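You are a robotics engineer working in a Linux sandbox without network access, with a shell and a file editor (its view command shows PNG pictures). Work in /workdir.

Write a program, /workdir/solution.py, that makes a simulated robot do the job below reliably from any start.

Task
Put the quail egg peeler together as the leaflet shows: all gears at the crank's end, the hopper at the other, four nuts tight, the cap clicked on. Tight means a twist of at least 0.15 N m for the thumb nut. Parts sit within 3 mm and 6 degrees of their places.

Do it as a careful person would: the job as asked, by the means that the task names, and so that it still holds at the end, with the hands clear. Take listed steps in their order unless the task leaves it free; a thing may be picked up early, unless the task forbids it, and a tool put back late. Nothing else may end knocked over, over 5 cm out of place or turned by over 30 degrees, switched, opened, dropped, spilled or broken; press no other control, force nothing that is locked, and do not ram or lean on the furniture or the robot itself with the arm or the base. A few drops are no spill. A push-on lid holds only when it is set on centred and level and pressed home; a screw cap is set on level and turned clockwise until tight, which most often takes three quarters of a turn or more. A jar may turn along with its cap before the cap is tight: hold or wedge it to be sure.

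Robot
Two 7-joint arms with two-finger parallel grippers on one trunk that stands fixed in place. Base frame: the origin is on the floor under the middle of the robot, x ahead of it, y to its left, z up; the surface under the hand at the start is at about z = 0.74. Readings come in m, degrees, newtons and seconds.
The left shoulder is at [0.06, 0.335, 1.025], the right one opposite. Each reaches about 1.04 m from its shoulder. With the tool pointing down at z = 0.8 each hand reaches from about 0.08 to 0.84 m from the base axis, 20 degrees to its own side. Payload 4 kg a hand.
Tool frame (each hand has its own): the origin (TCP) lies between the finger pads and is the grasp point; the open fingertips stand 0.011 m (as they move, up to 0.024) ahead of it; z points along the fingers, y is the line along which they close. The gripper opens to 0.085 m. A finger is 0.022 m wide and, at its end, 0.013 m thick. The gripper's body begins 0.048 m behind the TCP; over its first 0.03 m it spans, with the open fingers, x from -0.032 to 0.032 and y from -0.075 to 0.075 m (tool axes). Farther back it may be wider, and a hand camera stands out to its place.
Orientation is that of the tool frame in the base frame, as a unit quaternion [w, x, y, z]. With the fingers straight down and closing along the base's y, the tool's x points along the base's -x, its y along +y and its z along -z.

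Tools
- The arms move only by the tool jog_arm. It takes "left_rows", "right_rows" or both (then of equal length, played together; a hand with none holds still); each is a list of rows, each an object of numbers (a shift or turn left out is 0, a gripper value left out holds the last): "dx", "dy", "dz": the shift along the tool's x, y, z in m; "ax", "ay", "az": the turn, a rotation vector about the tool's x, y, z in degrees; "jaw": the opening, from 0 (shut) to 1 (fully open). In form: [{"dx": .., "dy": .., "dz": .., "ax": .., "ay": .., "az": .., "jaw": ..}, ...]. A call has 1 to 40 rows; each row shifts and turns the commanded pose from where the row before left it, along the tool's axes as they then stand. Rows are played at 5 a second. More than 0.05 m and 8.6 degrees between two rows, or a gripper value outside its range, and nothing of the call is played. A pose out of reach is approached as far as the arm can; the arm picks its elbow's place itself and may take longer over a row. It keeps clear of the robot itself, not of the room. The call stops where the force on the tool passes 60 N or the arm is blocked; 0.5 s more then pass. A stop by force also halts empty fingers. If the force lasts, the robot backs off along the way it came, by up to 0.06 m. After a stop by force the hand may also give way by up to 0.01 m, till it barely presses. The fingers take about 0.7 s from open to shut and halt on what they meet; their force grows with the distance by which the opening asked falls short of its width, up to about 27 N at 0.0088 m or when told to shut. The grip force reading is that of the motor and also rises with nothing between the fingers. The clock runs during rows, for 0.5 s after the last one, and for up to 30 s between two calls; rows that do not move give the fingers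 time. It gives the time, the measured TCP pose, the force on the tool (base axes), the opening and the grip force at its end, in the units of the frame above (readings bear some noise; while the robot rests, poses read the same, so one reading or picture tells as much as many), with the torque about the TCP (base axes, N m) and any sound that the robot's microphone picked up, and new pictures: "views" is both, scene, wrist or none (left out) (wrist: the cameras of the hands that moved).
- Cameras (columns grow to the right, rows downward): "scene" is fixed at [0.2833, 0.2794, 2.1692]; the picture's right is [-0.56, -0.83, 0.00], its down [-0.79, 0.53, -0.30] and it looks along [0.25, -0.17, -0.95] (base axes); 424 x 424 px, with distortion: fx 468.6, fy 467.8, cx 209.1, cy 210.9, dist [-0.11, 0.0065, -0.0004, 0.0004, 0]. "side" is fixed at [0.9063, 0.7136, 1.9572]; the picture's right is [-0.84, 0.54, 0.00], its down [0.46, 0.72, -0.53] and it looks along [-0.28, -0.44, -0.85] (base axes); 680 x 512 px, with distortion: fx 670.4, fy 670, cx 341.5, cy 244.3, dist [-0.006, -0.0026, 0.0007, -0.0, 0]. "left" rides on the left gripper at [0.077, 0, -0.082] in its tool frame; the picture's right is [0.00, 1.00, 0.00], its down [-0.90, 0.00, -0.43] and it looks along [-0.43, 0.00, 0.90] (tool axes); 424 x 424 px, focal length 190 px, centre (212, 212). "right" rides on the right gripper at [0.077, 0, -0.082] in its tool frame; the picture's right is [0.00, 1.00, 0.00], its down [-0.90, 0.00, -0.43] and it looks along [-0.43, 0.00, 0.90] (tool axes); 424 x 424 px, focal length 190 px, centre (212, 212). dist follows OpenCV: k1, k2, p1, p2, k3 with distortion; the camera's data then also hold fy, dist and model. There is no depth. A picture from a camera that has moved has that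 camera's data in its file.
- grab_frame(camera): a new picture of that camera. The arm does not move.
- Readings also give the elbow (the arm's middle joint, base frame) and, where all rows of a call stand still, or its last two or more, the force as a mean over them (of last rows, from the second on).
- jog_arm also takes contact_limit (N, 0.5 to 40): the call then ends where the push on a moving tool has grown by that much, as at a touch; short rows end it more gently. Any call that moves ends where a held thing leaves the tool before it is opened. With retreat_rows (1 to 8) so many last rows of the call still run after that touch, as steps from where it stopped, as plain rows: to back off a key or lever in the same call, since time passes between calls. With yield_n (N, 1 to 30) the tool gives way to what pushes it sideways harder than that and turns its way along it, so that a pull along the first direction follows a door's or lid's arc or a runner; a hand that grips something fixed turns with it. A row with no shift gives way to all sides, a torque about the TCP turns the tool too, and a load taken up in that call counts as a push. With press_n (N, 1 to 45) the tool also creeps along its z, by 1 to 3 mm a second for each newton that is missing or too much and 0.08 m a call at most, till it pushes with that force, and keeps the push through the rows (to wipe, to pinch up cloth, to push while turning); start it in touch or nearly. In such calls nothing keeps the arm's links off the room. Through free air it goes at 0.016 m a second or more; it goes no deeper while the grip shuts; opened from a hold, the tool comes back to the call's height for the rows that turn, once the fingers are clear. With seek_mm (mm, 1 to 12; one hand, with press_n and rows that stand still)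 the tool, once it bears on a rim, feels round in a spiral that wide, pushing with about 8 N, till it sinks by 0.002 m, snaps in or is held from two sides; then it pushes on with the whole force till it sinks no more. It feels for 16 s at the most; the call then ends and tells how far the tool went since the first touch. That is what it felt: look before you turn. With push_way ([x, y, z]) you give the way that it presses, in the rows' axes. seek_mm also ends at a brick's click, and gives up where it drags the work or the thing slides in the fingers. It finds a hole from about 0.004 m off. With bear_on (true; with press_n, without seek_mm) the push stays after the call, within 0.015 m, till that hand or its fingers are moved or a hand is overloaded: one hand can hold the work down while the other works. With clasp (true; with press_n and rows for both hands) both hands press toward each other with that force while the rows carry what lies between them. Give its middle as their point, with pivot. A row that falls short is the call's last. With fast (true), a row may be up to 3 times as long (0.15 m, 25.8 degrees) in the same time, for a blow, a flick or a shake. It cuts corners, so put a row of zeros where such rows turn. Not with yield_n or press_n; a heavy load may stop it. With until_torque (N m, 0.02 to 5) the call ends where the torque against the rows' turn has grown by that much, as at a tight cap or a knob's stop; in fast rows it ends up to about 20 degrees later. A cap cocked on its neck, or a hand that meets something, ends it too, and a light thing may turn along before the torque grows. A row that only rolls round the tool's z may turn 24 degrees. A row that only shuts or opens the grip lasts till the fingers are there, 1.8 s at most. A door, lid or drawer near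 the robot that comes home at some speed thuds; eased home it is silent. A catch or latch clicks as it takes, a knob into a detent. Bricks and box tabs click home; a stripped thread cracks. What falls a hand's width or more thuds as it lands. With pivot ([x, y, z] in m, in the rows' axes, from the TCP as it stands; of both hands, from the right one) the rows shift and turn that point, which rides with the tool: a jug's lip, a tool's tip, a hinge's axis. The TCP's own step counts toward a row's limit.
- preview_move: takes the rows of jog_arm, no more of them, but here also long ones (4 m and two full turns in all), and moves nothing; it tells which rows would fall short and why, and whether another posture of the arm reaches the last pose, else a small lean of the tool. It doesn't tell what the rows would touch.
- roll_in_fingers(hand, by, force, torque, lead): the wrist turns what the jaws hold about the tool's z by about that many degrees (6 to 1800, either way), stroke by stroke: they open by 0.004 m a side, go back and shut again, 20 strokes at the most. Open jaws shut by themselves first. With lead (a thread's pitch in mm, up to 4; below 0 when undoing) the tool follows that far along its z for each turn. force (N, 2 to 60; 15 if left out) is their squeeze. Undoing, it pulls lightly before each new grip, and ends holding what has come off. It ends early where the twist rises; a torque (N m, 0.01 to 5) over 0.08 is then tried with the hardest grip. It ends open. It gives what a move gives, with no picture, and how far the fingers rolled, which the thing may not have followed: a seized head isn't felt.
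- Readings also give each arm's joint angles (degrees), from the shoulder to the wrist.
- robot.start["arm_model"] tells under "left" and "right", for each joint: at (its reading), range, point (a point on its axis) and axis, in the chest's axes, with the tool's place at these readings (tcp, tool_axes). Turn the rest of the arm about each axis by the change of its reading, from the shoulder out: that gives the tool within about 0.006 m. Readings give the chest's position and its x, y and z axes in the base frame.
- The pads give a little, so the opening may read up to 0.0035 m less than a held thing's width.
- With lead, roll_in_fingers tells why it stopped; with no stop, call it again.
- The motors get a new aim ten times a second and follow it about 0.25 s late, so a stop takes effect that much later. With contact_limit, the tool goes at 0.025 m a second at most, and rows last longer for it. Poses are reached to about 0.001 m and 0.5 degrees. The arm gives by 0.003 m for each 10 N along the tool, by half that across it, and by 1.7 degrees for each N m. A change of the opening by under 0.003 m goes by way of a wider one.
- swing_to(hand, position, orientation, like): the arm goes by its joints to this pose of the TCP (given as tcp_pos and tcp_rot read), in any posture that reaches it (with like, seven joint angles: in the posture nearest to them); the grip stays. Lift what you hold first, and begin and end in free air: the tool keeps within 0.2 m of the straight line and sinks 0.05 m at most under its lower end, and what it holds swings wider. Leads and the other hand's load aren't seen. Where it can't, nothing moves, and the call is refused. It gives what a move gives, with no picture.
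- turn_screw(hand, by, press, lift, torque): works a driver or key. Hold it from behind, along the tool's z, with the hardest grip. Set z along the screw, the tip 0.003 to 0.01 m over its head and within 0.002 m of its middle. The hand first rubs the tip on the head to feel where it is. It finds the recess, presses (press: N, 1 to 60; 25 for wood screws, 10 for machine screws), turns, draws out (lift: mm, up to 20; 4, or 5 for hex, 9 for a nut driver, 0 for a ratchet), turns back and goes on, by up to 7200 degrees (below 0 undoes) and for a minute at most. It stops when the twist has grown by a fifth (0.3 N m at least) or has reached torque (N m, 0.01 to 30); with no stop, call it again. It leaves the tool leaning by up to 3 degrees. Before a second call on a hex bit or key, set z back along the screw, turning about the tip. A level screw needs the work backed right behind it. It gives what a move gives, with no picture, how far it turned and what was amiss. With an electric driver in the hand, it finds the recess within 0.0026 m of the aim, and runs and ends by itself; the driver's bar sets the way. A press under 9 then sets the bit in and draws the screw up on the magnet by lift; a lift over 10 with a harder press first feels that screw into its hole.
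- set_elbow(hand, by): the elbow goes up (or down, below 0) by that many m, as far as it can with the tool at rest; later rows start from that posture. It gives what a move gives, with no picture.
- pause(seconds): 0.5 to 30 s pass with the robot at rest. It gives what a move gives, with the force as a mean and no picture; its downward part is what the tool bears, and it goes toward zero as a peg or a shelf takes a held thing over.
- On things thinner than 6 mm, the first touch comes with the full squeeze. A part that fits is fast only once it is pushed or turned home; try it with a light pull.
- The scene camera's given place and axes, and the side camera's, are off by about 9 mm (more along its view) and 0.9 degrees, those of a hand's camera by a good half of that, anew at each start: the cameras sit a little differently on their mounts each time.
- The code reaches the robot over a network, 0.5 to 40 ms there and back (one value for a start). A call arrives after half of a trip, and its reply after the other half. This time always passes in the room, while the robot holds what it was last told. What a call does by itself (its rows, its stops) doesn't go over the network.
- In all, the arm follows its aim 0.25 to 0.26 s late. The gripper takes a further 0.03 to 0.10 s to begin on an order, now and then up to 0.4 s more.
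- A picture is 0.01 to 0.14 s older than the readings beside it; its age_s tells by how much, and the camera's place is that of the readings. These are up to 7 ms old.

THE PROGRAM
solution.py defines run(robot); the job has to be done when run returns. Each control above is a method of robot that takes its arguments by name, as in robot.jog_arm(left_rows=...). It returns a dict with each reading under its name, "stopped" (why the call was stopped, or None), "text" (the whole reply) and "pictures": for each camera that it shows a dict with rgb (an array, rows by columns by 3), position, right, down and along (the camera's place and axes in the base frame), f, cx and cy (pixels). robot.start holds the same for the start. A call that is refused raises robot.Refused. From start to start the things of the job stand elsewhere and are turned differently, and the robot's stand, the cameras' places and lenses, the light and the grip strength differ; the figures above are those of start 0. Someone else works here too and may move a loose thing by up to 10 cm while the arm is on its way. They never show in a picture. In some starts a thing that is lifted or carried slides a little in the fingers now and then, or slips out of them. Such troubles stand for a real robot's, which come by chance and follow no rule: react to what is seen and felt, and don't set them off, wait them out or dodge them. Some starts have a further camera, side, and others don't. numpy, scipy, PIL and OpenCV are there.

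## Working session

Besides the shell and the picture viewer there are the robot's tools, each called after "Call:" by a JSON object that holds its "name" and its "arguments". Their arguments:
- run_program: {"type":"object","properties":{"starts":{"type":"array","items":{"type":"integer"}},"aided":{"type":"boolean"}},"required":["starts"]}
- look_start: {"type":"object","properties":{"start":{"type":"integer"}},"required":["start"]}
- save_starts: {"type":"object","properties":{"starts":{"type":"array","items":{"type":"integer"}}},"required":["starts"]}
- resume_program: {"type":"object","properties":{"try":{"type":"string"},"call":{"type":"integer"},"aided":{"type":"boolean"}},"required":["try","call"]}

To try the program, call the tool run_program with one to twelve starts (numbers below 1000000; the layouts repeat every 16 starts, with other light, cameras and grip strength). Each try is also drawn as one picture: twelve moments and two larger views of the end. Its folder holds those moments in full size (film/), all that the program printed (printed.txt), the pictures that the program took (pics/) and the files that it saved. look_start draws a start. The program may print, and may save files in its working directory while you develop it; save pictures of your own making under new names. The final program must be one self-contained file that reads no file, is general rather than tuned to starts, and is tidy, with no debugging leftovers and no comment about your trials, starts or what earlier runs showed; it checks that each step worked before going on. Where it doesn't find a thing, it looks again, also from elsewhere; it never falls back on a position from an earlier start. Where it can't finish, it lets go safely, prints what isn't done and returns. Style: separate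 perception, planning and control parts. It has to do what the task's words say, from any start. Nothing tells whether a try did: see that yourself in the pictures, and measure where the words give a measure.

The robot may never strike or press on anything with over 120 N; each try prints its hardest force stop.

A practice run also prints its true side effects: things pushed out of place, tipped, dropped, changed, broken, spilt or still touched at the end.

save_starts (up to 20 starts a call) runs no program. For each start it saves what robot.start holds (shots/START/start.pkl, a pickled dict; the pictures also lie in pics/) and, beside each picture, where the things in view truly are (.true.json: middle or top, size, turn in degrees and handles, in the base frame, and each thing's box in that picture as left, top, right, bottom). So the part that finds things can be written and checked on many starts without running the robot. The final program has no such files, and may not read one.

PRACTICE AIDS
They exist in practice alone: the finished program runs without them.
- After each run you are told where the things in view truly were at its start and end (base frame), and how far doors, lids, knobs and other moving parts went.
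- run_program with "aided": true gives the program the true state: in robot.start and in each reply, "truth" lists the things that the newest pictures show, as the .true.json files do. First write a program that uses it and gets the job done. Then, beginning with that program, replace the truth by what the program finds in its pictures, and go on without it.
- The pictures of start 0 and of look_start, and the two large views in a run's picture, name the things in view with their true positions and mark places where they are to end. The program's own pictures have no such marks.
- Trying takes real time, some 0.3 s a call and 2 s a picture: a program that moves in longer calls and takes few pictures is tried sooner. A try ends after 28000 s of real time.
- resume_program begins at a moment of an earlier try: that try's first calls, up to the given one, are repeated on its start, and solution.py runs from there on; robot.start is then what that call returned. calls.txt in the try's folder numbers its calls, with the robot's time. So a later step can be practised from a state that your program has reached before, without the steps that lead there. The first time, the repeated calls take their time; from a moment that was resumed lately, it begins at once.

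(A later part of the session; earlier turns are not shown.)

```bash
cd /workdir; cat src/e_reach.py src/f_planner.py
```

```text
# =============================================================================
# Planning
# =============================================================================

class Reach:
    """What one arm can do, judged for a posture with its elbow up."""

    LONGEST, MOST_BEND, LEAST_BEND, MOST_ROLL, MOST_ACROSS = 0.731, 112.0, 15.0, 163.0, 62.0

    def __init__(self, model, chest):
        points = chest(np.array(model['point']))
        self.shoulder = points[1]
        self.upper, self.fore = (norm(points[b] - points[a]) for a, b in ((1, 3), (3, 5)))
        self.hand = norm(chest(np.array(model['tcp'])) - points[5])

    def _wrist(self, pos, way):
        """The arm's stretch, the wrist's bend and the axis of that bend, for tool places and ways."""
        span = pos - way * self.hand - self.shoulder
        stretch = norm(span)
        line = unit(span)
        cos = np.clip((stretch ** 2 + self.fore ** 2 - self.upper ** 2) / (2 * stretch * self.fore), -1, 1)[..., None]
        forearm = line * cos - unit(Z - line * line[..., 2:]) * np.sqrt(1 - cos ** 2)
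        bend = np.degrees(np.arccos(np.clip((forearm * way).sum(-1), -1, 1)))
        return stretch, bend, unit(cross(forearm, way))

    def posture(self, pos, rot):
        """Stretch, bend and the roll of the last joint, which grows as the tool turns about its z."""
        stretch, bend, axis = self._wrist(pos, rot[..., 2])
        return stretch, bend, np.degrees(np.arctan2(-(axis * rot[..., 0]).sum(-1), -(axis * rot[..., 1]).sum(-1)))

    def pose(self, pos, way, roll):
        way = unit(way)
        across = turn(way, roll) @ -self._wrist(pos, way)[2]
        return Pose(pos, np.c_[cross(across, way), across, way])

    def strain(self, pos, rot):
        """A cost that rises toward the arm's limits, and is endless beyond them."""
        stretch, bend, roll = self.posture(pos, rot)
        cost = (np.maximum(stretch - 0.68, 0) / 0.025) ** 2 + (np.maximum(np.abs(roll) - 125, 0) / 20) ** 2
        cost += (np.maximum(bend - 100, 0) / 8) ** 2 + (np.maximum(35 - bend, 0) / 10) ** 2
        span = pos - rot[..., 2] * self.hand - self.shoulder
        across = np.degrees(np.arctan2(-span[..., 1] * np.sign(self.shoulder[1]), span[..., 0]))
        cost += (np.maximum(across - 48, 0) / 5) ** 2  # the trunk is in the way of an arm that reaches far across it
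        able = (across < self.MOST_ACROSS) & (stretch < self.LONGEST) & (bend < self.MOST_BEND) & (bend > self.LEAST_BEND)
        return np.where(able & (np.abs(roll) < self.MOST_ROLL) & (stretch > 0.29), cost, np.inf)

    def leaned(self, pose, about=None, longest=0.722):
        """The pose, leaned about a point by as little as brings it within reach."""
        about = pose.pos if about is None else about
        for _ in range(90):
            stretch, bend, _ = self._wrist(pose.pos, pose.rot[:, 2])
            if stretch < longest and bend < self.MOST_BEND:
                break
            pose = pose.turned(turn(cross(pose.rot[:, 2], about - self.shoulder), 0.5), about)
        return pose

    def sweep(self, start, roll, goal):
        """Poses along a straight way on which the last joint goes from its roll to the goal's."""
        first, last = (float(self.posture(p.pos, p.rot)[2]) for p in (start, goal))
        first = roll + wrap(first - roll)
        count = math.ceil(max(start.gap(goal)[0] / 0.044, abs(last - first) / 7.5, start.gap(goal)[1] / 7.5, 1))
        return [self.leaned(self.pose(start.pos + (goal.pos - start.pos) * t,
                                      start.rot[:, 2] * (1 - t) + goal.rot[:, 2] * t, first + (last - first) * t))
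                for t in np.arange(1, count) / count] + [goal]


# approach and held are the tool's poses in the part's frame before and after the fingers shut.
Grip = namedtuple('Grip', 'approach held width cost')
Plan = namedtuple('Plan', 'cost hand grip goal')


class Step(namedtuple('Step', 'kind seat entry')):
    """A part's place in the housing, and how far above it the part may first meet something."""

    @property
    def hover(self):
        return self.entry + 0.01


TILTS, ALL_ROUND = (0, -10, 10, -20, 20, -32, 32), range(0, 360, 15)
GRIP_PLAY, RELEASE_PLAY = 0.014, 0.008
CEILING = TABLE + 0.16  # above every part, loose or fitted
NUT_START, NUT_SEAT, NUT_GRIP, NUT_LEAD = 90.0, 84.0, 27.0, 1.0
STUDS = [(STUD_X * sx, STUD_Y * sy) for sx in (1, -1) for sy in (1, -1)]

# The shafts go a little toward the post, so that their gears clear the bar.
STEPS = ([Step('basket', at(0, 0, FLOOR), 0.038)]
         + [Step('plate', at(STUD_X * way, 0, FLOOR, 90), 0.038) for way in (1, -1)]
         + [Step('roller', at(1.3, 27 * way, 58), 0.02) for way in (1, -1)]
         + [Step('worm', at(1.3, 0, 66), 0.018)]
         + [Step('bar', at(STUD_X * way, 0, 76, 90), 0.022) for way in (1, -1)]
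         + [Step('nut', at(x, y, NUT_START), 0.008) for x, y in STUDS]
         + [Step('hood', at(0, 0, RIM), 0.036), Step('hopper', at(RING_X, 0, 100.5), 0.016),
            Step('gear', at(POST_X, 0, POST_FOOT), 0.072), Step('crank', at(POST_X, 0, 108), 0.024),
            Step('cap', at(POST_X, 0, 122), 0.011)])


def grips_at(point, width, depth, closings=(0, 180), cost=0.0, tilts=TILTS, skews=(0,)):
    """Grips from above on a point of a part, with the fingertips depth below it; all in mm.
    They may tilt about the line along which they close, or be skewed across it."""
    point, grips = np.array(point) * MM, []
    for closing, tilt, skew in itertools.product(closings, tilts, skews):
        rot = turn(Z, closing) @ DOWN @ turn(Y, tilt)
        ahead = (depth - 11 * abs(rot[2, 0])) / -rot[2, 2] * MM
        held = Pose(point + rot[:, 2] * (ahead - finger_tip(width * MM)), rot)
        grips.append(Grip(held.turned(turn(rot[:, 0], skew), point), held, width * MM,
                          cost + (tilt / 15) ** 2 + (skew / 3) ** 2))
    return grips


GRIPS = {
    'housing': [g for x in (-50, -25, 0, 25, 50) for way in SIGNS for g in grips_at((x, 56.5 * way, 42), 9, 14)]
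    + [g for y in (-25, 0, 25) for g in grips_at((-108, y, 40), 4, 14, (90, 270), 1)],
    'basket': grips_at((0, 0, 22), 10, 14),
    'plate': [g for x in (0, -27, 27) for g in grips_at((x, 0, 53), 12, 10.5, cost=abs(x) / 7,
                                                         skews=(0, -3, 3, -6, 6, -9, 9, -12, 12))],
    'roller': grips_at((4, 0, 0), 20, 7.5),
    'worm': grips_at((4, 0, 0), 21.5, 5, tilts=(0, -10, 10)),
    'bar': [g for x in (-28, 28, -38, 38) for depth, cost in ((5, 0), (2.5, 6))
            for g in grips_at((x, 0, 4), 18, depth, cost=cost + abs(x) / 20, tilts=TILTS[:5])],
    'nut': grips_at((0, 0, 9), 23.2, 6, ALL_ROUND) + grips_at((0, 0, 11), 23.2, 4.5, ALL_ROUND, 2, TILTS[:5])
    + grips_at((0, 0, 12), 23.2, 2.5, ALL_ROUND, 5, TILTS[:1]),
    'hood': [g for c in ALL_ROUND for g in grips_at((RING_X, 0, 62), 46, 7.5, (c,), 3 * (turn(Z, c)[0, 0]) ** 2)],
    'hopper': grips_at((0, 0, 41.5), 58, 8, ALL_ROUND),
    'gear': grips_at((0, 0, 41), 20, 10, ALL_ROUND),
    'crank': [g for c in (0, -20, 20) for g in grips_at((0, 0, 9), 21.3, 6, (c, c + 180), abs(c) / 15)]
    + grips_at((0, 0, 12), 21.3, 2.3, ALL_ROUND, 8, TILTS[:3]) + grips_at((52, 0, 26), 17.6, 12, ALL_ROUND, 4),
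    'cap': grips_at((0, 0, 9), 18, 6, ALL_ROUND) + grips_at((0, 0, 12), 18, 2.5, ALL_ROUND, 5, TILTS[:1]),
}


def grips_round(point, closing, width, depths=(1, 2.5, 4, 6), length=6):
    """Grips from all sides that close along one line through a point, with the fingertips some depths past it.
    The pads meet the part over a length along its z; all in mm."""
    grips, start = [], unit(cross(closing, X + Y + Z))
    for way, pitch, depth, aside in itertools.product(SIGNS, range(0, 360, 6), depths, (0, -3.5, 3.5, -7, 7)):
        along = turn(closing, pitch) @ start
        rot = np.c_[cross(closing * way, along), closing * way, along]
        held = Pose(np.array(point) * MM, rot) @ at(x=aside, z=depth - finger_tip(width * MM) / MM)
        shallow = max(8 - depth - abs(along[2]) * length / 2, 0)
        grips.append(Grip(held, held, width * MM, (shallow / 2) ** 2 + (aside / 5) ** 2))
    return grips


# The grips by which a toppled part is turned about the line along which they close.
RIGHTING_GRIPS = {
    'nut': grips_round((0, 0, 9), Y, 23.2), 'cap': grips_round((0, 0, 8), Y, 18),
    'hopper': grips_round((0, 0, 41.5), Y, 58, (4, 8)) + grips_round((0, 0, 7), Y, 34.2, (4, 8)),
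    'gear': grips_round((0, 0, 41), Y, 20), 'crank': grips_round((52, 0, 26), X, 17.6),
    'plate': grips_round((0, 0, 33), Z, 66, (-2, 1, 3), 0)
    + [g for way in SIGNS for g in grips_round((38 * way, 0, 40), Y, 12, (10,))],
}


def variants(kind, pose):
    """The poses that are the same to a part as a given one."""
    yaws = ALL_ROUND if ROUND.get(kind) is Z else (0, 180) if kind in TWO_WAY else (0,)
    return [pose @ at(yaw=yaw) for yaw in yaws]


def clearance(shape, pose, bodies, limit=0.012):
    """The narrowest gap between a shape and some bodies, up to a limit."""
    gap = limit
    for body in bodies:
        other, there = body.shape, body.place().inv() @ pose
        if other.near(there(shape.middle), shape.radius + limit) and shape.near(there.inv()(other.middle), other.radius + limit):
            gap = min(gap, other.distance(there(shape.cloud), limit), shape.distance(there.inv()(other.cloud), limit))
    return gap


def lowest(shape, pose):
    return pose(shape.points)[:, 2].min()


def headroom(grip, shape, pose):
    """How far the gripper stays above the ground on which a part stands that it holds."""
    return lowest(gripper_shape(round(grip.width / MM), camera=True), pose @ grip.held) - lowest(shape, pose)


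def turning_grips(part, rest):
    """The grips by which a toppled part can be taken up and let go near a rest. Each is given as
    holding the part after it has fallen into that rest."""
    goal, grips = resting(part.kind, rest, 0), []
    holds = [g for g in RIGHTING_GRIPS[part.kind]
             if part.pose.rot[2] @ g.held.rot[:, 2] < -0.45 and headroom(g, part.shape, part.pose) > 0.002]
    for share in (0, 0.5, 1):
        landing = goal @ Pose(rot=turn(cross(-part.pose.rot[2], rest), BASINS[part.kind] * share))
        landing = landing.shifted(-Z * lowest(part.shape, landing))
        for grip in holds:
            drop = max(0.0015 - headroom(grip, part.shape, landing), 0)
            tool = landing.shifted(Z * drop) @ grip.held
            if drop < 0.006 and tool.rot[2, 2] < -0.35:
                grips.append(grip._replace(held=goal.inv() @ tool, cost=grip.cost + 2 * share ** 2 + (drop / 0.002) ** 2))
    return grips


def crowding(width, tool, bodies):
    """A cost for how near the gripper comes to the table and to some bodies."""
    shape = gripper_shape(round(width / MM), camera=True)
    gap = min(clearance(shape, tool, bodies, 0.005), lowest(shape, tool) - TABLE) / MM
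    return ((5 - gap) / 2.5) ** 2 if gap > 0.7 else math.inf


class Planner:
    """Chooses hands, grips, ways and spots."""

    def __init__(self, scene, reach):
        self.scene, self.reach = scene, reach
        self.failed = []  # the hands and tool poses of grips that have come to nothing

    def _strain(self, hand, pos, rot, hover):
        """The cost of tool poses that are come to from a height above them."""
        strain, camera, wrist = self.reach[hand].strain, pos + rot @ CAMERA.pos, pos - rot[..., 2] * 0.25
        sides = self.scene.bench[:, 1]
        outside = np.maximum(np.abs(wrist[..., 1] - (sides.min() + sides.max()) / 2) - np.ptp(sides) / 2, 0)
        outside += np.maximum(self.scene.behind(wrist), 0)
        return ((strain(pos, rot) + strain(pos + Z * hover, rot)) / 2 + (1 + rot[..., 2, 2]) * 12
                + (np.maximum(self.scene.behind(camera), 0) / 0.015) ** 2
                + (outside / 0.02) ** 2 * np.clip((CEILING + 0.06 - wrist[..., 2]) / 0.05, 0, 1))

    def _around(self, part):
        """What the fingers must clear at a goal. At the worm's they come to rest on the rollers."""
        rollers = self.scene.fitted('roller') if part.kind == 'worm' else []
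        return self.scene.standing(part, *rollers)

    def transfer(self, part, goals, hover, tools, hands, grips=None):
        """The best hand and grip to take a part to one of some goals, or None.
        hands gives a cost for each hand that may be used."""
        grips, place = grips or GRIPS[part.kind], part.place()
        (pick_pos, pick_rot), (held_pos, held_rot) = (
            (np.array([p.pos for p in poses]), np.array([p.rot for p in poses]))
            for poses in ([place @ g.approach for g in grips], [g.held for g in grips]))
        costs = []
        for hand, extra in hands.items():
            first = extra + np.array([g.cost for g in grips]) + self._strain(hand, pick_pos, pick_rot, 0.008)
            for tool in (tool for other, tool in self.failed if other == hand):
                same = (pick_rot * tool.rot).sum((1, 2)) > 2.9
                first += (norm(pick_pos - tool.pos) < 0.02) * (1 + 3 * same)
            rolls_there = self.reach[hand].posture(pick_pos, pick_rot)[2]
            first += np.abs(rolls_there - self.reach[hand].posture(tools[hand].pos, tools[hand].rot)[2]) / 100
            for goal in goals:
                pos, rot = goal(held_pos), goal.rot @ held_rot
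                costs.append(first + self._strain(hand, pos, rot, hover)
                             + np.abs(self.reach[hand].posture(pos, rot)[2] - rolls_there) / 200)
        costs = np.reshape(costs, (len(hands), len(goals), len(grips)))
        at_pick = functools.lru_cache(None)(
            lambda k: crowding(grips[k].width + GRIP_PLAY, place @ grips[k].approach, self.scene.standing()))
        best, budget = Plan(math.inf, None, None, None), 200
        for h, j, k in zip(*np.unravel_index(np.argsort(costs, axis=None), costs.shape)):
            if costs[h, j, k] >= best.cost or budget <= (0 if best.hand else -400):
                break
            cost = costs[h, j, k] + at_pick(k)
            if cost < best.cost:
                budget -= 1
                cost += crowding(grips[k].width + RELEASE_PLAY, goals[j] @ grips[k].held, self._around(part))
                if cost < best.cost:
                    best = Plan(cost, list(hands)[h], grips[k], goals[j])
        return best if best.hand else None

    def delivery(self, part, width, goals, hover, tool):
        """The best of some goals for a part as it lies in the hand, or None."""
        hand, best = part.parent, (math.inf, None)
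        posture = self.reach[hand].posture
        for goal in goals:
            there = goal @ part.pose.inv()
            cost = self._strain(hand, there.pos, there.rot, hover)
            cost += abs(posture(there.pos, there.rot)[2] - posture(tool.pos, tool.rot)[2]) / 60
            if cost < best[0]:
                cost += crowding(width + RELEASE_PLAY, there, self._around(part))
                best = min(best, (cost, goal), key=by_score)
        return best[1]

    def assignment(self, kind, goal_sets, hover, tools, hands):
        """The part and the plan for the first of some places, such that the others can be served too."""
        parts = self.scene.loose(kind)
        plans = [[self.transfer(part, goals, hover, tools, hands) for part in parts] for goals in goal_sets[:len(parts)]]
        order = min(itertools.permutations(range(len(parts)), len(plans)), key=lambda order: sum(
            plans[k][j].cost if plans[k][j] else 100 if k else 1000 for k, j in enumerate(order)))
        return parts[order[0]], plans[0][order[0]]

    def driver(self, point, hands):
        """The hand that can best point down at a place."""
        def cost(hand):
            tool = self.reach[hand].leaned(self.reach[hand].pose(point, -Z, 0), longest=0.728)
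            return hands[hand] + float(self._strain(hand, tool.pos, tool.rot, 0)) + 3 * angle(tool.rot[:, 2], -Z)

        return min(hands, key=cost)

    def viewpoint(self, hand, target, distance, roll, pitch=0):
        """A tool pose, clear of everything, that shows a target in the free part of the picture."""
        reach = self.reach[hand]
        pose = reach.pose(target + Z * 0.2, -Z, roll) @ Pose(rot=turn(Y, -pitch))
        for _ in range(6):
            ray = pose.rot @ CAMERA.rot @ unit([0, -0.3, 1])
            pose = Pose(target - ray * distance - pose.rot @ CAMERA.pos, pose.rot)
            pose = reach.leaned(pose.shifted(Z * max(CEILING - lowest(gripper_shape(85, camera=True), pose), 0)))
        return pose

    def route(self, hand, start, roll, goal, width, load=None):
        """A way to a goal, in three legs: up, across at a safe height, and down."""
        reach, bodies = self.reach[hand], self.scene.standing()
        shapes = [(gripper_shape(round(width / MM), camera=True), Pose())] + ([(load.shape, load.pose)] if load else [])
        floor = CEILING - 0.005 if norm((goal.pos - start.pos)[:2]) > 0.05 else TABLE + 0.02
        for height in np.arange(0.8, 1.1, 0.012):
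            first, last = (reach.leaned(p.shifted(Z * (height - p.pos[2]))) if p.pos[2] < height else p
                           for p in (start, goal))
            across = reach.sweep(first, roll, last)
            checks = [a.toward(b, share) for a, b in zip([first] + across, across) for share in (0, 0.5)] + [last]
            if (all(lowest(s, p @ offset) > floor for p in checks for s, offset in shapes)
                    and all(clearance(s, p @ offset, bodies) >= 0.012 for p in checks for s, offset in shapes)):
                break
        return [first] * (first is not start), across, [goal] * (last is not goal)

    def spots(self, part, near, down=-Z):
        """For each free and level place, those near a point first, the poses in which a part can be put down there."""
        scene, shape, rest = self.scene, part.shape, resting(part.kind, down, TABLE)
        rest = rest.shifted(-rest(shape.middle) * [1, 1, 0])
        others = [b for b in scene.standing(part) if b.kind != 'board']
        outlines = [outline_of((b.shape, b.pose)) for b in scene.boards]

        def placed(pose):
            points = pose(shape.cloud)
            gaps = [beyond(outline, points) for outline in outlines]
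            on_board = any(gap.max() < -0.008 for gap in gaps)
            if beyond(scene.bench, points).max() < -0.008 and (on_board or all(gap.min() > 0.022 for gap in gaps)):
                pose = pose.shifted(Z * BOARD * on_board)
                if clearance(shape, pose, others, 0.035) >= 0.035:
                    return pose
            return None

        grid = np.mgrid[0.3:0.8:0.03, -0.45:0.55:0.03, :1].reshape(3, -1).T
        grid = grid[np.min([r.posture(grid + Z * (TABLE + 0.06), DOWN)[0] for r in self.reach.values()], axis=0) < 0.69]
        for spot in grid[np.argsort(norm((grid - near)[:, :2]))]:
            if any(placed(Pose(spot, turn(Z, yaw)) @ rest) for yaw in (0, 90)):
                yield list(filter(None, (placed(Pose(spot, turn(Z, yaw)) @ rest) for yaw in ALL_ROUND)))

    def relay(self, part, goals, hover, tools, hands):
        """A plan to put a part down where it can then be taken to one of some goals, or None."""
        for stops in itertools.islice(self.spots(part, (part.pose.pos + goals[0].pos) / 2), 0, 40, 2):
            plan = self.transfer(part, stops, 0.02, tools, hands)
            if plan and self.transfer(Body(part.kind, plan.goal), goals, hover, tools, dict.fromkeys(self.reach, 0)):
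                return plan
        return None

    def righting(self, part, tools, hands):
        """A plan to turn a toppled part so far that it falls into a rest nearer to upright, or None."""
        rank, down = nearest_rest(part)
        start, yaws = part.pose, [180 * (part.kind in TWO_WAY and down.sum() < 0)]
        if ROUND.get(part.kind) is Z:
            yaws = range(0, 180, 30) if tilt_of(part) > 170 else [heading(down)]
        for yaw, rest in itertools.product(yaws, RESTS[part.kind][:max(rank, 1)]):
            part.pose = start @ at(yaw=yaw)
            grips = turning_grips(part, rest)
            spots = itertools.islice(self.spots(part, part.pose.pos, rest), 0, 60 * bool(grips), 4)
            plans = list(filter(None, (self.transfer(part, stops, 0.02, tools, hands, grips) for stops in spots)))
            if plans:
                cost, hand, grip, goal = min(plans, key=by_score)
                return Plan(cost, hand, grip._replace(held=grip.approach), goal @ grip.held @ grip.approach.inv())
        return None

    def burden(self, shifts):
        """How hard the rest of the job is to reach with the housing slid by each of some shifts."""
        def excess(points, easy, scale):
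            return np.array([(np.maximum(r.posture(points, DOWN)[0] - easy, 0) / scale) ** 2 for r in self.reach.values()])

        housing = self.scene.housing.pose
        cost = sum(excess(housing(at(x, y, NUT_START + NUT_GRIP).pos) + shifts, 0.675, 0.015).min(0) for x, y in STUDS)
        for step in STEPS:
            grip = GRIPS[step.kind][0].held.pos
            picks = sum(excess(b.pose([grip]), 0.69, 0.03) for b in self.scene.loose(step.kind)[:1])
            cost += (excess(housing(step.seat(grip) + Z * step.hover) + shifts, 0.69, 0.03) + picks).min(0)
        return cost

    def housing_spot(self):
        """Where to slide the housing to bring its places within reach, or None if it may stay."""
        housing, scene = self.scene.housing, self.scene
        shifts = np.mgrid[-0.2:0.06:0.008, -0.12:0.121:0.008, :1].reshape(3, -1).T
        costs = self.burden(shifts) + norm(shifts) / 0.06 + 3
        bench, best = scene.bench, (self.burden(np.zeros((1, 3)))[0], None)
        feet = np.array([at(x, y).pos for x, y in STUDS])
        limits = [(b, min(0.012, clearance(housing.shape, housing.pose, [b]) - 0.001)) for b in scene.bodies(housing)]
        for k in np.argsort(costs):
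            goal = housing.pose.shifted(shifts[k])
            if costs[k] >= best[0]:
                break
            if beyond(bench, goal(feet)).max() > -0.004:
                continue
            way = [housing.pose.toward(goal, t) for t in np.linspace(1, 0, 10)[:-1]]
            if all(clearance(housing.shape, p, [b]) >= limit for p in way for b, limit in limits):
                cost = costs[k] + ((0.04 - clearance(housing.shape, goal, scene.loose(), 0.04)) / 0.012) ** 2
                best = min(best, (cost, goal), key=by_score)
        return best[1]

    def pull(self, goal, tools, hands):
        """A plan to slide the housing, held near the line along which its middle goes."""
        housing = self.scene.housing
        way = unit(housing.pose.rot.T @ (goal.pos - housing.pose.pos))
        grips = [g._replace(cost=g.cost + (cross(g.held.pos - X * 0.008, way)[2] / 0.015) ** 2)
                 for g in GRIPS['housing']]
        return self.transfer(housing, [goal], 0, tools, hands, grips)
```

```bash
cd /workdir; cat src/g_control.py
```

```text
# =============================================================================
# Control
# =============================================================================

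HANDS = ('left', 'right')
OPEN = 0.085
STILL = {'dx': 0.0}
MIRROR = {'left': np.ones(7), 'right': np.array([-1, 1, -1, 1, -1, 1, -1])}
STROKE, NUT_OPEN, NUT_PINCH, NUT_TORQUE = 280, 0.033, 0.019, 0.25


def steps(start, poses, length=0.048, degrees=8.4):
    """The rows that lead through some poses."""
    rows = []
    for goal in poses:
        distance, turned = start.gap(goal)
        count, before = max(1, math.ceil(distance / length), math.ceil(turned / degrees)), start
        for k in range(1, count + 1):
            pose = start.toward(goal, k / count)
            change = before.inv() @ pose
            rows.append(dict(zip(('dx', 'dy', 'dz', 'ax', 'ay', 'az'), map(float, [*change.pos, *rotvec(change.rot)]))))
            before = pose
        start = goal
    return rows


def jaw(width):
    return {'jaw': float(np.clip(width / OPEN, 0, 1))}


def rolls(degrees, step=24.0):
    count = max(1, math.ceil(abs(degrees) / step))
    return [{'az': float(degrees) / count}] * count


class Setback(Exception):
    """A step has gone wrong, and may be tried again."""


class Rig:
    """The robot with its latest readings."""

    def __init__(self, robot):
        self.robot, self.state, self.heard = robot, robot.start, ''
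        chest = Pose(self.state['chest position'], np.transpose(self.state['chest axes']))
        self.reach = {hand: Reach(self.state['arm_model'][hand], chest) for hand in HANDS}
        self.mounts = {hand: Pose() for hand in HANDS}

    @property
    def clicked(self):
        return 'snap' in self.heard or 'click' in self.heard

    def tool(self, hand):
        return Pose(self.state[hand + '_tcp_pos'],
                    Rotation.from_quat(np.roll(self.state[hand + '_tcp_rot'], -1)).as_matrix())

    def tools(self):
        return {hand: self.tool(hand) for hand in HANDS}

    def width(self, hand):
        return max(self.state[hand + '_width'], 0.0)

    def joints(self, hand):
        """The joint angles, mirrored for the right arm where its joints turn the other way."""
        return np.array(self.state[hand + '_joint angles']) * MIRROR[hand]

    def look(self, hand):
        picture = self.robot.grab_frame(camera=hand)['pictures'][hand]
        return View(picture, hand, self.tools(), {h: self.width(h) for h in HANDS}, self.mounts)

    def order(self, control, **arguments):
        """Calls one of the robot's controls. Returns why it stopped, if it did."""
        try:
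            self.state = getattr(self.robot, control)(**arguments)
        except self.robot.Refused as refusal:
            raise Setback(f'{control} was refused: {refusal}') from refusal
        self.heard += str(self.state.get('heard', ''))
        return self.state['stopped']


class Mover:
    """Moves one hand at a time while the other one is parked."""

    def __init__(self, rig, planner):
        self.rig, self.planner, self.hand = rig, planner, HANDS[0]
        self.load, self.load_width, self.hold = None, 0.0, None

    @property
    def tool(self):
        return self.rig.tool(self.hand)

    @property
    def reach(self):
        return self.rig.reach[self.hand]

    @property
    def width(self):
        return self.rig.width(self.hand)

    def costs(self):
        """What it costs to use each hand next."""
        return {hand: 0.0 if hand == self.hand else 2.0 for hand in HANDS}

    def play(self, rows, **options):
        """Plays rows and makes sure that the load is still held. Returns why they stopped, if they did."""
        stop = None
        for first in range(0, len(rows), 40):
            stop = self.rig.order('jog_arm', **{self.hand + '_rows': rows[first:first + 40]}, **options)
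            if self.load and 'left the tool' in (stop or ''):
                self.rig.order('jog_arm', **{self.hand + '_rows': [jaw(0)]})
            if self.load and self.width < self.load_width - 0.006:
                raise Setback(f'the {self.load.kind} has left the fingers')
            if stop:
                break
        return stop

    def move(self, *poses, length=0.048, **options):
        return self.play(steps(self.tool, poses, length) + [STILL], **options)

    def grip(self, width):
        self.play([jaw(width)])

    def settle(self, goal, distance):
        """Trims the hand's pose. Tells whether it is at the goal."""
        for _ in range(2):
            off, turned = self.tool.gap(goal)
            if (off < distance and turned < 1) or off > 0.02 or turned > 10:
                break
            self.move(goal)
        off, turned = self.tool.gap(goal)
        return off < distance + 0.003 and turned < 2

    def unwind(self, goal):
        """Swings the arm by its joints into its usual posture, well above the table."""
        self.move(self.reach.leaned(self.tool.shifted(Z * max(CEILING + 0.13 - self.tool.pos[2], 0))))
        goal = self.reach.leaned(goal.shifted(Z * max(CEILING + 0.13 - goal.pos[2], 0)))
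        like = np.array([0, 30, 0, 85, 0, 75, self.reach.posture(goal.pos, goal.rot)[2]]) * MIRROR[self.hand]
        like[0] = heading(goal.pos - self.reach.shoulder)
        self.rig.order('swing_to', hand=self.hand, position=goal.pos.tolist(), like=like.tolist(),
                       orientation=np.roll(Rotation.from_matrix(goal.rot).as_quat(), 1).tolist())

    def travel(self, goal, width=None):
        """Goes to a pose by a free way, and sets the fingers' opening on the way."""
        for attempt in range(3):
            if attempt == 2 or self.rig.joints(self.hand)[1] < 0:
                self.unwind(goal)
            up, across, down = self.planner.route(self.hand, self.tool, self.rig.joints(self.hand)[6], goal,
                                                  max(self.width, width or 0), self.load)
            middle = steps(up[-1] if up else self.tool, across)
            middle[0].update(jaw(width) if width else {})
            legs = [steps(self.tool, up, 0.035), middle, steps(across[-1], down, 0.025)]
            stop = self.play([row for leg in legs if leg for row in leg + [STILL]] + [STILL])
            if stop:
                raise Setback(f'the arm was stopped on its way ({stop})')
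            if self.settle(goal, 0.006):
                return
        raise Setback('the arm does not reach its goal')

    def park(self):
        side = 1 if self.hand == 'left' else -1
        roll = math.copysign(60, self.rig.joints(self.hand)[6])
        self.travel(self.reach.pose(np.array([0.34, 0.53 * side, CEILING + 0.13]), -Z, roll))

    def use(self, hand):
        if hand != self.hand:
            self.park()
            self.hand = hand

    def feel(self, goal, force, length=0.004):
        """Goes gently toward a pose. Tells whether something was felt on the way."""
        return bool(self.move(goal, length=length, contact_limit=force))

    def seek(self):
        """Presses the load down and feels round for the opening on whose rim it stands."""
        self.play([STILL] * 2, press_n=8, seek_mm=3, push_way=(-self.tool.rot[2]).tolist())

    def click(self):
        """Presses the load down, harder and harder. Tells whether it was heard to take."""
        depth = 0.0
        while depth < 0.011 and not self.rig.clicked:
            self.move(self.tool.shifted(-Z * 0.003), length=0.001)
            depth += 0.003
        self.move(self.tool.shifted(Z * (depth - 0.002)), length=0.002)
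        return self.rig.clicked

    def release(self, play=RELEASE_PLAY):
        """Lets go, and backs off to where the camera sees what was held."""
        width, self.load = self.width + play, None
        self.grip(width)
        self.back_off()

    def back_off(self):
        clear = self.tool.shifted(Z * 0.03)
        back = self.reach.leaned(clear @ at(z=-40))
        self.play(steps(self.tool, [clear], 0.015) + steps(clear, [back], 0.025) + [STILL] * 2)

    def over(self, nut):
        """The pose, as upright as the arm's reach allows, from which the fingers turn a nut at a place."""
        upright = Pose(nut + Z * NUT_GRIP * MM, align(self.tool.rot[:, 2], -Z) @ self.tool.rot)
        return self.reach.leaned(upright, nut + Z * 0.009, longest=0.729)

    def stroke(self, nut, degrees):
        """Takes a nut from above, so lightly that the fingers slip when it bears, and turns it."""
        back = -math.copysign(STROKE / 2 + 10, degrees) - self.rig.joints(self.hand)[6]
        rows = steps(self.tool, [self.over(nut)]) + rolls(back) + [STILL, jaw(NUT_PINCH)]
        self.play(rows + rolls(degrees) + [STILL, jaw(NUT_OPEN)])

    def tighten(self, nut):
        """Rolls a nut in the fingers. Tells whether the twist has risen to the torque asked for."""
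        back = -60 - self.rig.joints(self.hand)[6]
        self.play(steps(self.tool, [self.over(nut)]) + rolls(back) + [STILL])
        stop = self.rig.order('roll_in_fingers', hand=self.hand, by=360, force=30, torque=NUT_TORQUE, lead=NUT_LEAD)
        return 'torque asked' in (stop or '')
```

```bash
cd /workdir; sed -n 1,290p src/h_job.py
```

```text
# =============================================================================
# The job
# =============================================================================

# How far a body may shift (mm) and turn (degrees) in a fit: at first, and if that does not convince.
STANDING, STANDING_WIDE = (3, 3, 0.3, 0.05, 0.05, 2), (8, 8, 0.3, 0.05, 0.05, 6)
HELD, HELD_WIDE = (1.5, 0.3, 1, 0.2, 0.7, 0.3), (3, 0.4, 2.5, 1, 5, 3)
FITTED, FITTED_WIDE = (1, 1, 0.6, 0.5, 0.5, 0.5), (4, 4, 4, 4, 4, 4)
LEANING, LEANING_WIDE = (2, 2, 2, 4, 4, 4), (4, 4, 4, 10, 10, 10)
# The moves that lead to the poses from which a fit begins anew.
SLIDES = ([at(x, 0, z) for x, z in ((7, 0), (-7, 0), (0, 8), (0, 15))]
          + [Pose(rot=turn(Y, t * way)) for t in (12, 26, 45) for way in SIGNS])
NUDGES = [at(x, y) for x, y in ((12, 0), (-12, 0), (0, 12), (0, -12))]
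TILTINGS = [Pose(rot=turn(turn(Z, 360 * k / count) @ X, tilt)) for tilt, count in ((25, 6), (50, 10)) for k in range(count)]
# The parts that go on a pin or into a ring, how far above their seats some parts are when they are
# first felt, and how loosely some lie till they are held down.
BORED = ('nut', 'hopper', 'gear', 'crank', 'cap')
STOPS_SHORT = {'worm': 0.008, 'cap': 0.0065}
LOOSE_FITS = {'bar': (0.004, 14), 'crank': (0.0035, 8), 'cap': (0.004, 14)}
# The kinds of parts, the plainest to see first.
KINDS = ('basket', 'roller', 'hood', 'plate', 'worm', 'bar', 'hopper', 'gear', 'crank', 'nut', 'cap')
SMALL, RACKED = ('nut', 'cap'), ('plate', 'roller', 'worm', 'bar')
TRIES = 8  # for each task
# The rolls and pitches of a hand that show a place from three sides.
THREE_SIDES = (-120, 15), (0, -10), (120, 15)


class Observer:
    """Takes the hand cameras around and keeps the scene up to date."""

    def __init__(self, scene, planner, mover):
        self.scene, self.planner, self.mover = scene, planner, mover
        self.surveys = 0

    def look(self):
        return self.mover.rig.look(self.mover.hand)

    def inspect(self, hand, target, distance, stances=((-90, 0), (90, 0))):
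        """Views of a target, from some rolls and pitches of a hand."""
        self.mover.use(hand)
        roll, views = self.mover.rig.joints(hand)[6], []
        for stance in stances if abs(stances[0][0] - roll) <= abs(stances[-1][0] - roll) else stances[::-1]:
            self.mover.travel(self.planner.viewpoint(hand, np.array(target), distance, *stance),
                              None if self.mover.load else OPEN)
            views.append(self.look())
        return views

    def overview(self, distance, side):
        """Views of all that lies within the arms' reach."""
        spots = (('left', 0.4, side), ('left', 0.1, side), ('right', 0.0, -side), ('right', -0.28, -side))
        return [view for hand, y, way in spots
                for view in self.inspect(hand, (0.6, y, TABLE), distance, ((90 * way, 0),))]

    def calibrate(self, hand):
        """Finds how a hand's camera sits on its mount, from views all round the housing."""
        housing = self.scene.housing
        views = self.inspect(hand, housing.pose.pos + Z * 0.04, 0.25, ((-125, 22), (-45, -15), (45, -15), (125, 22)))
        if fit_mount(views, housing) < 0.62:
            self.mover.rig.mounts[hand] = Pose()
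            raise Setback('the pictures of the housing do not agree')
        return views

    def lacks(self, kind):
        """How many parts of a kind have yet to be found."""
        return sum(step.kind == kind for step in STEPS) - sum(part.kind == kind for part in self.scene.parts)

    def survey(self):
        """Finds the boards and the loose parts, and at first the housing; each time from other places."""
        scene, count, fresh = self.scene, self.surveys, not self.scene.boards
        self.surveys += 1
        wide, close, around = self.overview(0.37 + 0.03 * (count % 3), (-1) ** count), [], []
        if fresh:
            found = search(wide, 'housing', lambda spots: np.abs(spots[:, 0] - 0.6) < 0.35, ())
            if not found or found[0][0] < POSSIBLE:
                raise Setback('the housing is not seen')
            scene.housing = found[0][1]
        else:
            self.watch_housing(wide)
        boards = sorted(find_boards(wide), key=lambda b: b.pose.pos[1])
        if len(boards) < 2:
            raise Setback('the boards with the parts are not seen')
        for hand, board in zip(HANDS[::-1], boards):
            around += self.calibrate(hand) if fresh else []
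            close += self.inspect(hand, board.pose.pos - X * 0.03, 0.29)
        scene.boards = boards
        scene.parts = [p for p in scene.parts if p.parent or self.still_there(wide + close, p)]
        scene.mark_bench()
        doubts = self.spot_parts(wide, close, around)
        for kind in filter(self.lacks, KINDS):
            self.follow_up(kind, doubts[kind] + self.sightings(close, kind, scene.near_bench(0.05)))
        scene.mark_bench()
        scene.mark_rails()

    def still_there(self, views, part):
        inside = clearance(part.shape, part.pose, [self.scene.housing]) < 0.001
        return inside or refit(views, part, self.scene.bodies(part), STANDING) > CONVINCING + 0.05

    def spot_parts(self, wide, close, around):
        """Enters the upright parts that are surely seen. Returns, for each kind, the doubtful sightings."""
        scene, views, doubts, known = self.scene, wide + close, {}, len(self.scene.parts)
        for kind in filter(self.lacks, KINDS):
            scanned = views + around if kind in SMALL else views if kind == 'bar' else wide
            found = search(scanned, kind, scene.near_bench(0.05), scene.bodies(), self.lacks(kind),
                           witnesses=[v for v in views if v not in scanned])
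            sure = [part for rating, part in found[:self.lacks(kind)] if rating > (PLAIN if kind in SMALL else SURE)
                    and (kind != 'nut' or boss_shows(views, part, scene.bodies()) < 0.33)]
            doubts[kind] = [(rating, part) for rating, part in found if part not in sure]
            scene.parts += sure
        for board in scene.boards:
            fit(views, [board], [(5, 5, 0.01, 0.01, 0.01, 2)], scene.bodies())
        for part in scene.parts[known:]:
            self.refine(views, part)
        return doubts

    def refine(self, views, body, close=False):
        """Fits a loose body; a small one may lean on a board's edge. Returns its likeness."""
        others, slack = self.scene.bodies(body), STANDING if is_level(body) else LEANING
        if body.kind in SMALL and abs(self.scene.off_boards(body.pose.pos)) < 0.02:
            refit(views, body, others, slack, LEANING_WIDE, NUDGES + TILTINGS)
        else:
            refit(views, body, others, slack, STANDING_WIDE if is_level(body) else LEANING_WIDE, NUDGES)
        if close and body.kind == 'nut' and abs(body.pose.rot[2, 2]) > 0.85:
            settle_side(views, body, others)
        level(views, body, self.scene)
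        return likeness(views, body, others)

    def sightings(self, views, kind, allowed):
        """What some views may show of further parts of a kind, upright or toppled, each with its merit."""
        return sorted((found for down in RESTS.get(kind, [-Z])
                       for found in search(views, kind, allowed, self.scene.bodies(), down=down)[:2]
                       if found[0] > POSSIBLE), key=by_score, reverse=True)

    def follow_up(self, kind, sightings):
        """Takes a closer look at the likeliest sightings, till no part of a kind is lacking."""
        visited = []
        for rating, part in sorted(sightings, key=by_score, reverse=True):
            spot = part.pose(part.shape.middle)
            new = all(norm(spot - other) > 0.02 for other in visited) and not coincides(part, self.scene.bodies())
            if rating > POSSIBLE and new and self.lacks(kind) and len(visited) < 6:
                visited.append(spot)
                self.make_out(kind, spot, 0.035)

    def make_out(self, kind, spot, radius=0.4):
        """Looks at a spot from three sides, and enters the part of a kind that lies within a radius of it.
        Tells whether one does."""
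        others, on_bench = self.scene.bodies(), self.scene.near_bench(0.15)
        for _ in range(2):
            target = np.array([*spot[:2], TABLE])
            views = self.inspect(self.planner.driver(target + Z * 0.15, self.mover.costs()), target,
                                 0.21 + SHAPES[kind].radius / 2, THREE_SIDES)
            reach = radius + SHAPES[kind].radius
            parts = [part for _, part in self.sightings(views, kind, lambda points: on_bench(points) & (
                norm((points - target)[..., :2]) < reach))[:4]]
            for part in parts:
                self.refine(views, part, close=True)
            rating, part = max(((merit(views, p, others), p) for p in parts), key=by_score, default=(0, None))
            if rating < CONVINCING:
                return False
            spot, radius = part.pose(part.shape.middle), 0.035
            if norm((spot - target)[:2]) < 0.06:
                break
        if rating < 0.6 or sum(likeness([view], part, others) > POSSIBLE for view in views) < 2:
            return False
        self.scene.parts.append(part)
        return True

    def comb(self, kind):
        """Looks all over the bench for a part of a kind."""
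        middles = [b.pose.pos for b in [self.scene.housing] + self.scene.boards]
        if not any(self.make_out(kind, middle + X * x) for x in (-0.12, 0.04) for middle in middles):
            raise Setback(f'no {kind} is seen')

    def watch_housing(self, views):
        """Fits the housing to views of one hand. If they leave doubt, the hand goes to look for it
        from farther off. Tells whether the hand could stay where it was."""
        housing, others = self.scene.housing, self.scene.bodies(self.scene.housing)
        before = housing.pose
        fit(views, [housing], [STANDING], others)
        share, count = support(views, housing, others)
        if share > 0.62 and count > 30:
            return True
        housing.pose = before
        for distance in (0.29, 0.36):
            views = self.inspect(self.mover.hand, before.pos + Z * 0.04, distance)
            if refit(views, housing, others, STANDING) > 0.6 or chase(views, housing, others) > CONVINCING:
                return False
            housing.pose = before
        raise Setback('the housing is not seen')

    def watch_load(self, views):
        """Fits the held part, beginning where it was last known to lie in the fingers. Returns its likeness."""
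        mover, part = self.mover, self.mover.load
        others, part.pose = self.scene.bodies(part), mover.hold
        margin = 0.04 + 3 / max(support(views, part, others)[1], 15)  # few samples are easily fitted to anything
        rating = refit(views, part, others, HELD, HELD_WIDE, SLIDES, margin, least=0.62)
        if not alike(part.kind, part.pose, mover.hold, 0.0015, 1.5):
            mover.hold = part.pose
        return rating

    def sits(self, part, seat, distance, degrees):
        """Whether a fitted part is seen in its seat; in doubt it is looked at from two more sides."""
        views, others = [self.look()], self.scene.bodies(part)
        for again in (False, True):
            if again:
                views = self.inspect(self.mover.hand, part.place()(part.shape.middle), 0.18)
            self.watch_housing(views)
            rating = refit(views, part, others, FITTED, FITTED_WIDE, margin=0.12)
            if rating > CONVINCING and alike(part.kind, part.pose, seat, distance, degrees):
                return True
        return False

    def nut_height(self, nut):
        """How high a nut stands on its stud, in mm."""
        views = [self.look()]
        self.watch_housing(views)
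        nut.pose = Pose((*min((at(x, y).pos[:2] for x, y in STUDS), key=lambda p: norm(p - nut.pose.pos[:2])),
                         nut.pose.pos[2]))
        slack = (0.3, 0.3, 3, 0.01, 0.01, 0.01)
        if refit(views, nut, self.scene.bodies(nut), slack, slack, [at(z=-3), at(z=3)]) < 0.4:
            raise Setback('the nut is not seen on its stud')
        return nut.pose.pos[2] / MM


class Job:
    """The leaflet's steps, each tried till it is seen to have worked."""

    def __init__(self, robot):
        self.rig, self.scene = Rig(robot), Scene()
        self.planner = Planner(self.scene, self.rig.reach)
        self.mover = Mover(self.rig, self.planner)
        self.observer = Observer(self.scene, self.planner, self.mover)
        self.done, self.doubts, self.origin = {}, [], None
        self.lost, self.stale = None, False  # a part to look for with the place to look, and whether things have moved

    def tasks(self):
        """Each task's name, its method and that method's arguments."""
        tasks = [('finding the parts', self.begin, ()), ('bringing the housing within reach', self.slide_housing, ())]
        nuts = [k for k, step in enumerate(STEPS) if step.kind == 'nut']
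        for k, step in enumerate(STEPS):
            tasks.append((f'fitting the {step.kind}', self.install, (k,)))
            if k in nuts[::2]:
                tasks.append(('running a nut down', self.run_down, (k,)))
            if k in nuts[1::2]:
                tasks += [('tightening a nut', self.tighten, (j,)) for j in (k, k - 1, k)]
        return tasks + [('checking the peeler', self.review, ())]

    def run(self):
        tasks = self.tasks()
        for index, (name, method, arguments) in enumerate(tasks):
            if not self.persist(name, method, arguments):
                print('Not done:', ', '.join(dict.fromkeys(task[0] for task in tasks[index:])))
                break
        else:
            print('Not seen in place: ' + ', '.join(self.doubts) if self.doubts else 'The peeler is put together.')
        self.finish()

    def persist(self, name, method, arguments):
        for _ in range(TRIES):
            try:
                method(*arguments)
                return True
            except Setback as setback:
                print(f'While {name}: {setback}.')
                self.recover()
        return False

    def recover(self):
        """Brings the scene and the hand into a state from which a task can begin anew."""
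        mover, part = self.mover, self.mover.load
        if part and mover.width < mover.load_width - 0.006:
            mover.load = None
            self.forget(part, mover.tool.pos)

    def forget(self, part, near):
        self.scene.parts.remove(part)
        self.lost = part.kind, near

    def finish(self):
        """Puts down what is still held and takes the hands away."""
        for action in (self.put_down, self.mover.park):
            try:
                action()
            except Setback as setback:
                print(f'While clearing the hands: {setback}.')

    def begin(self):
        self.mover.hand = 'right'
        self.mover.use('left')
```

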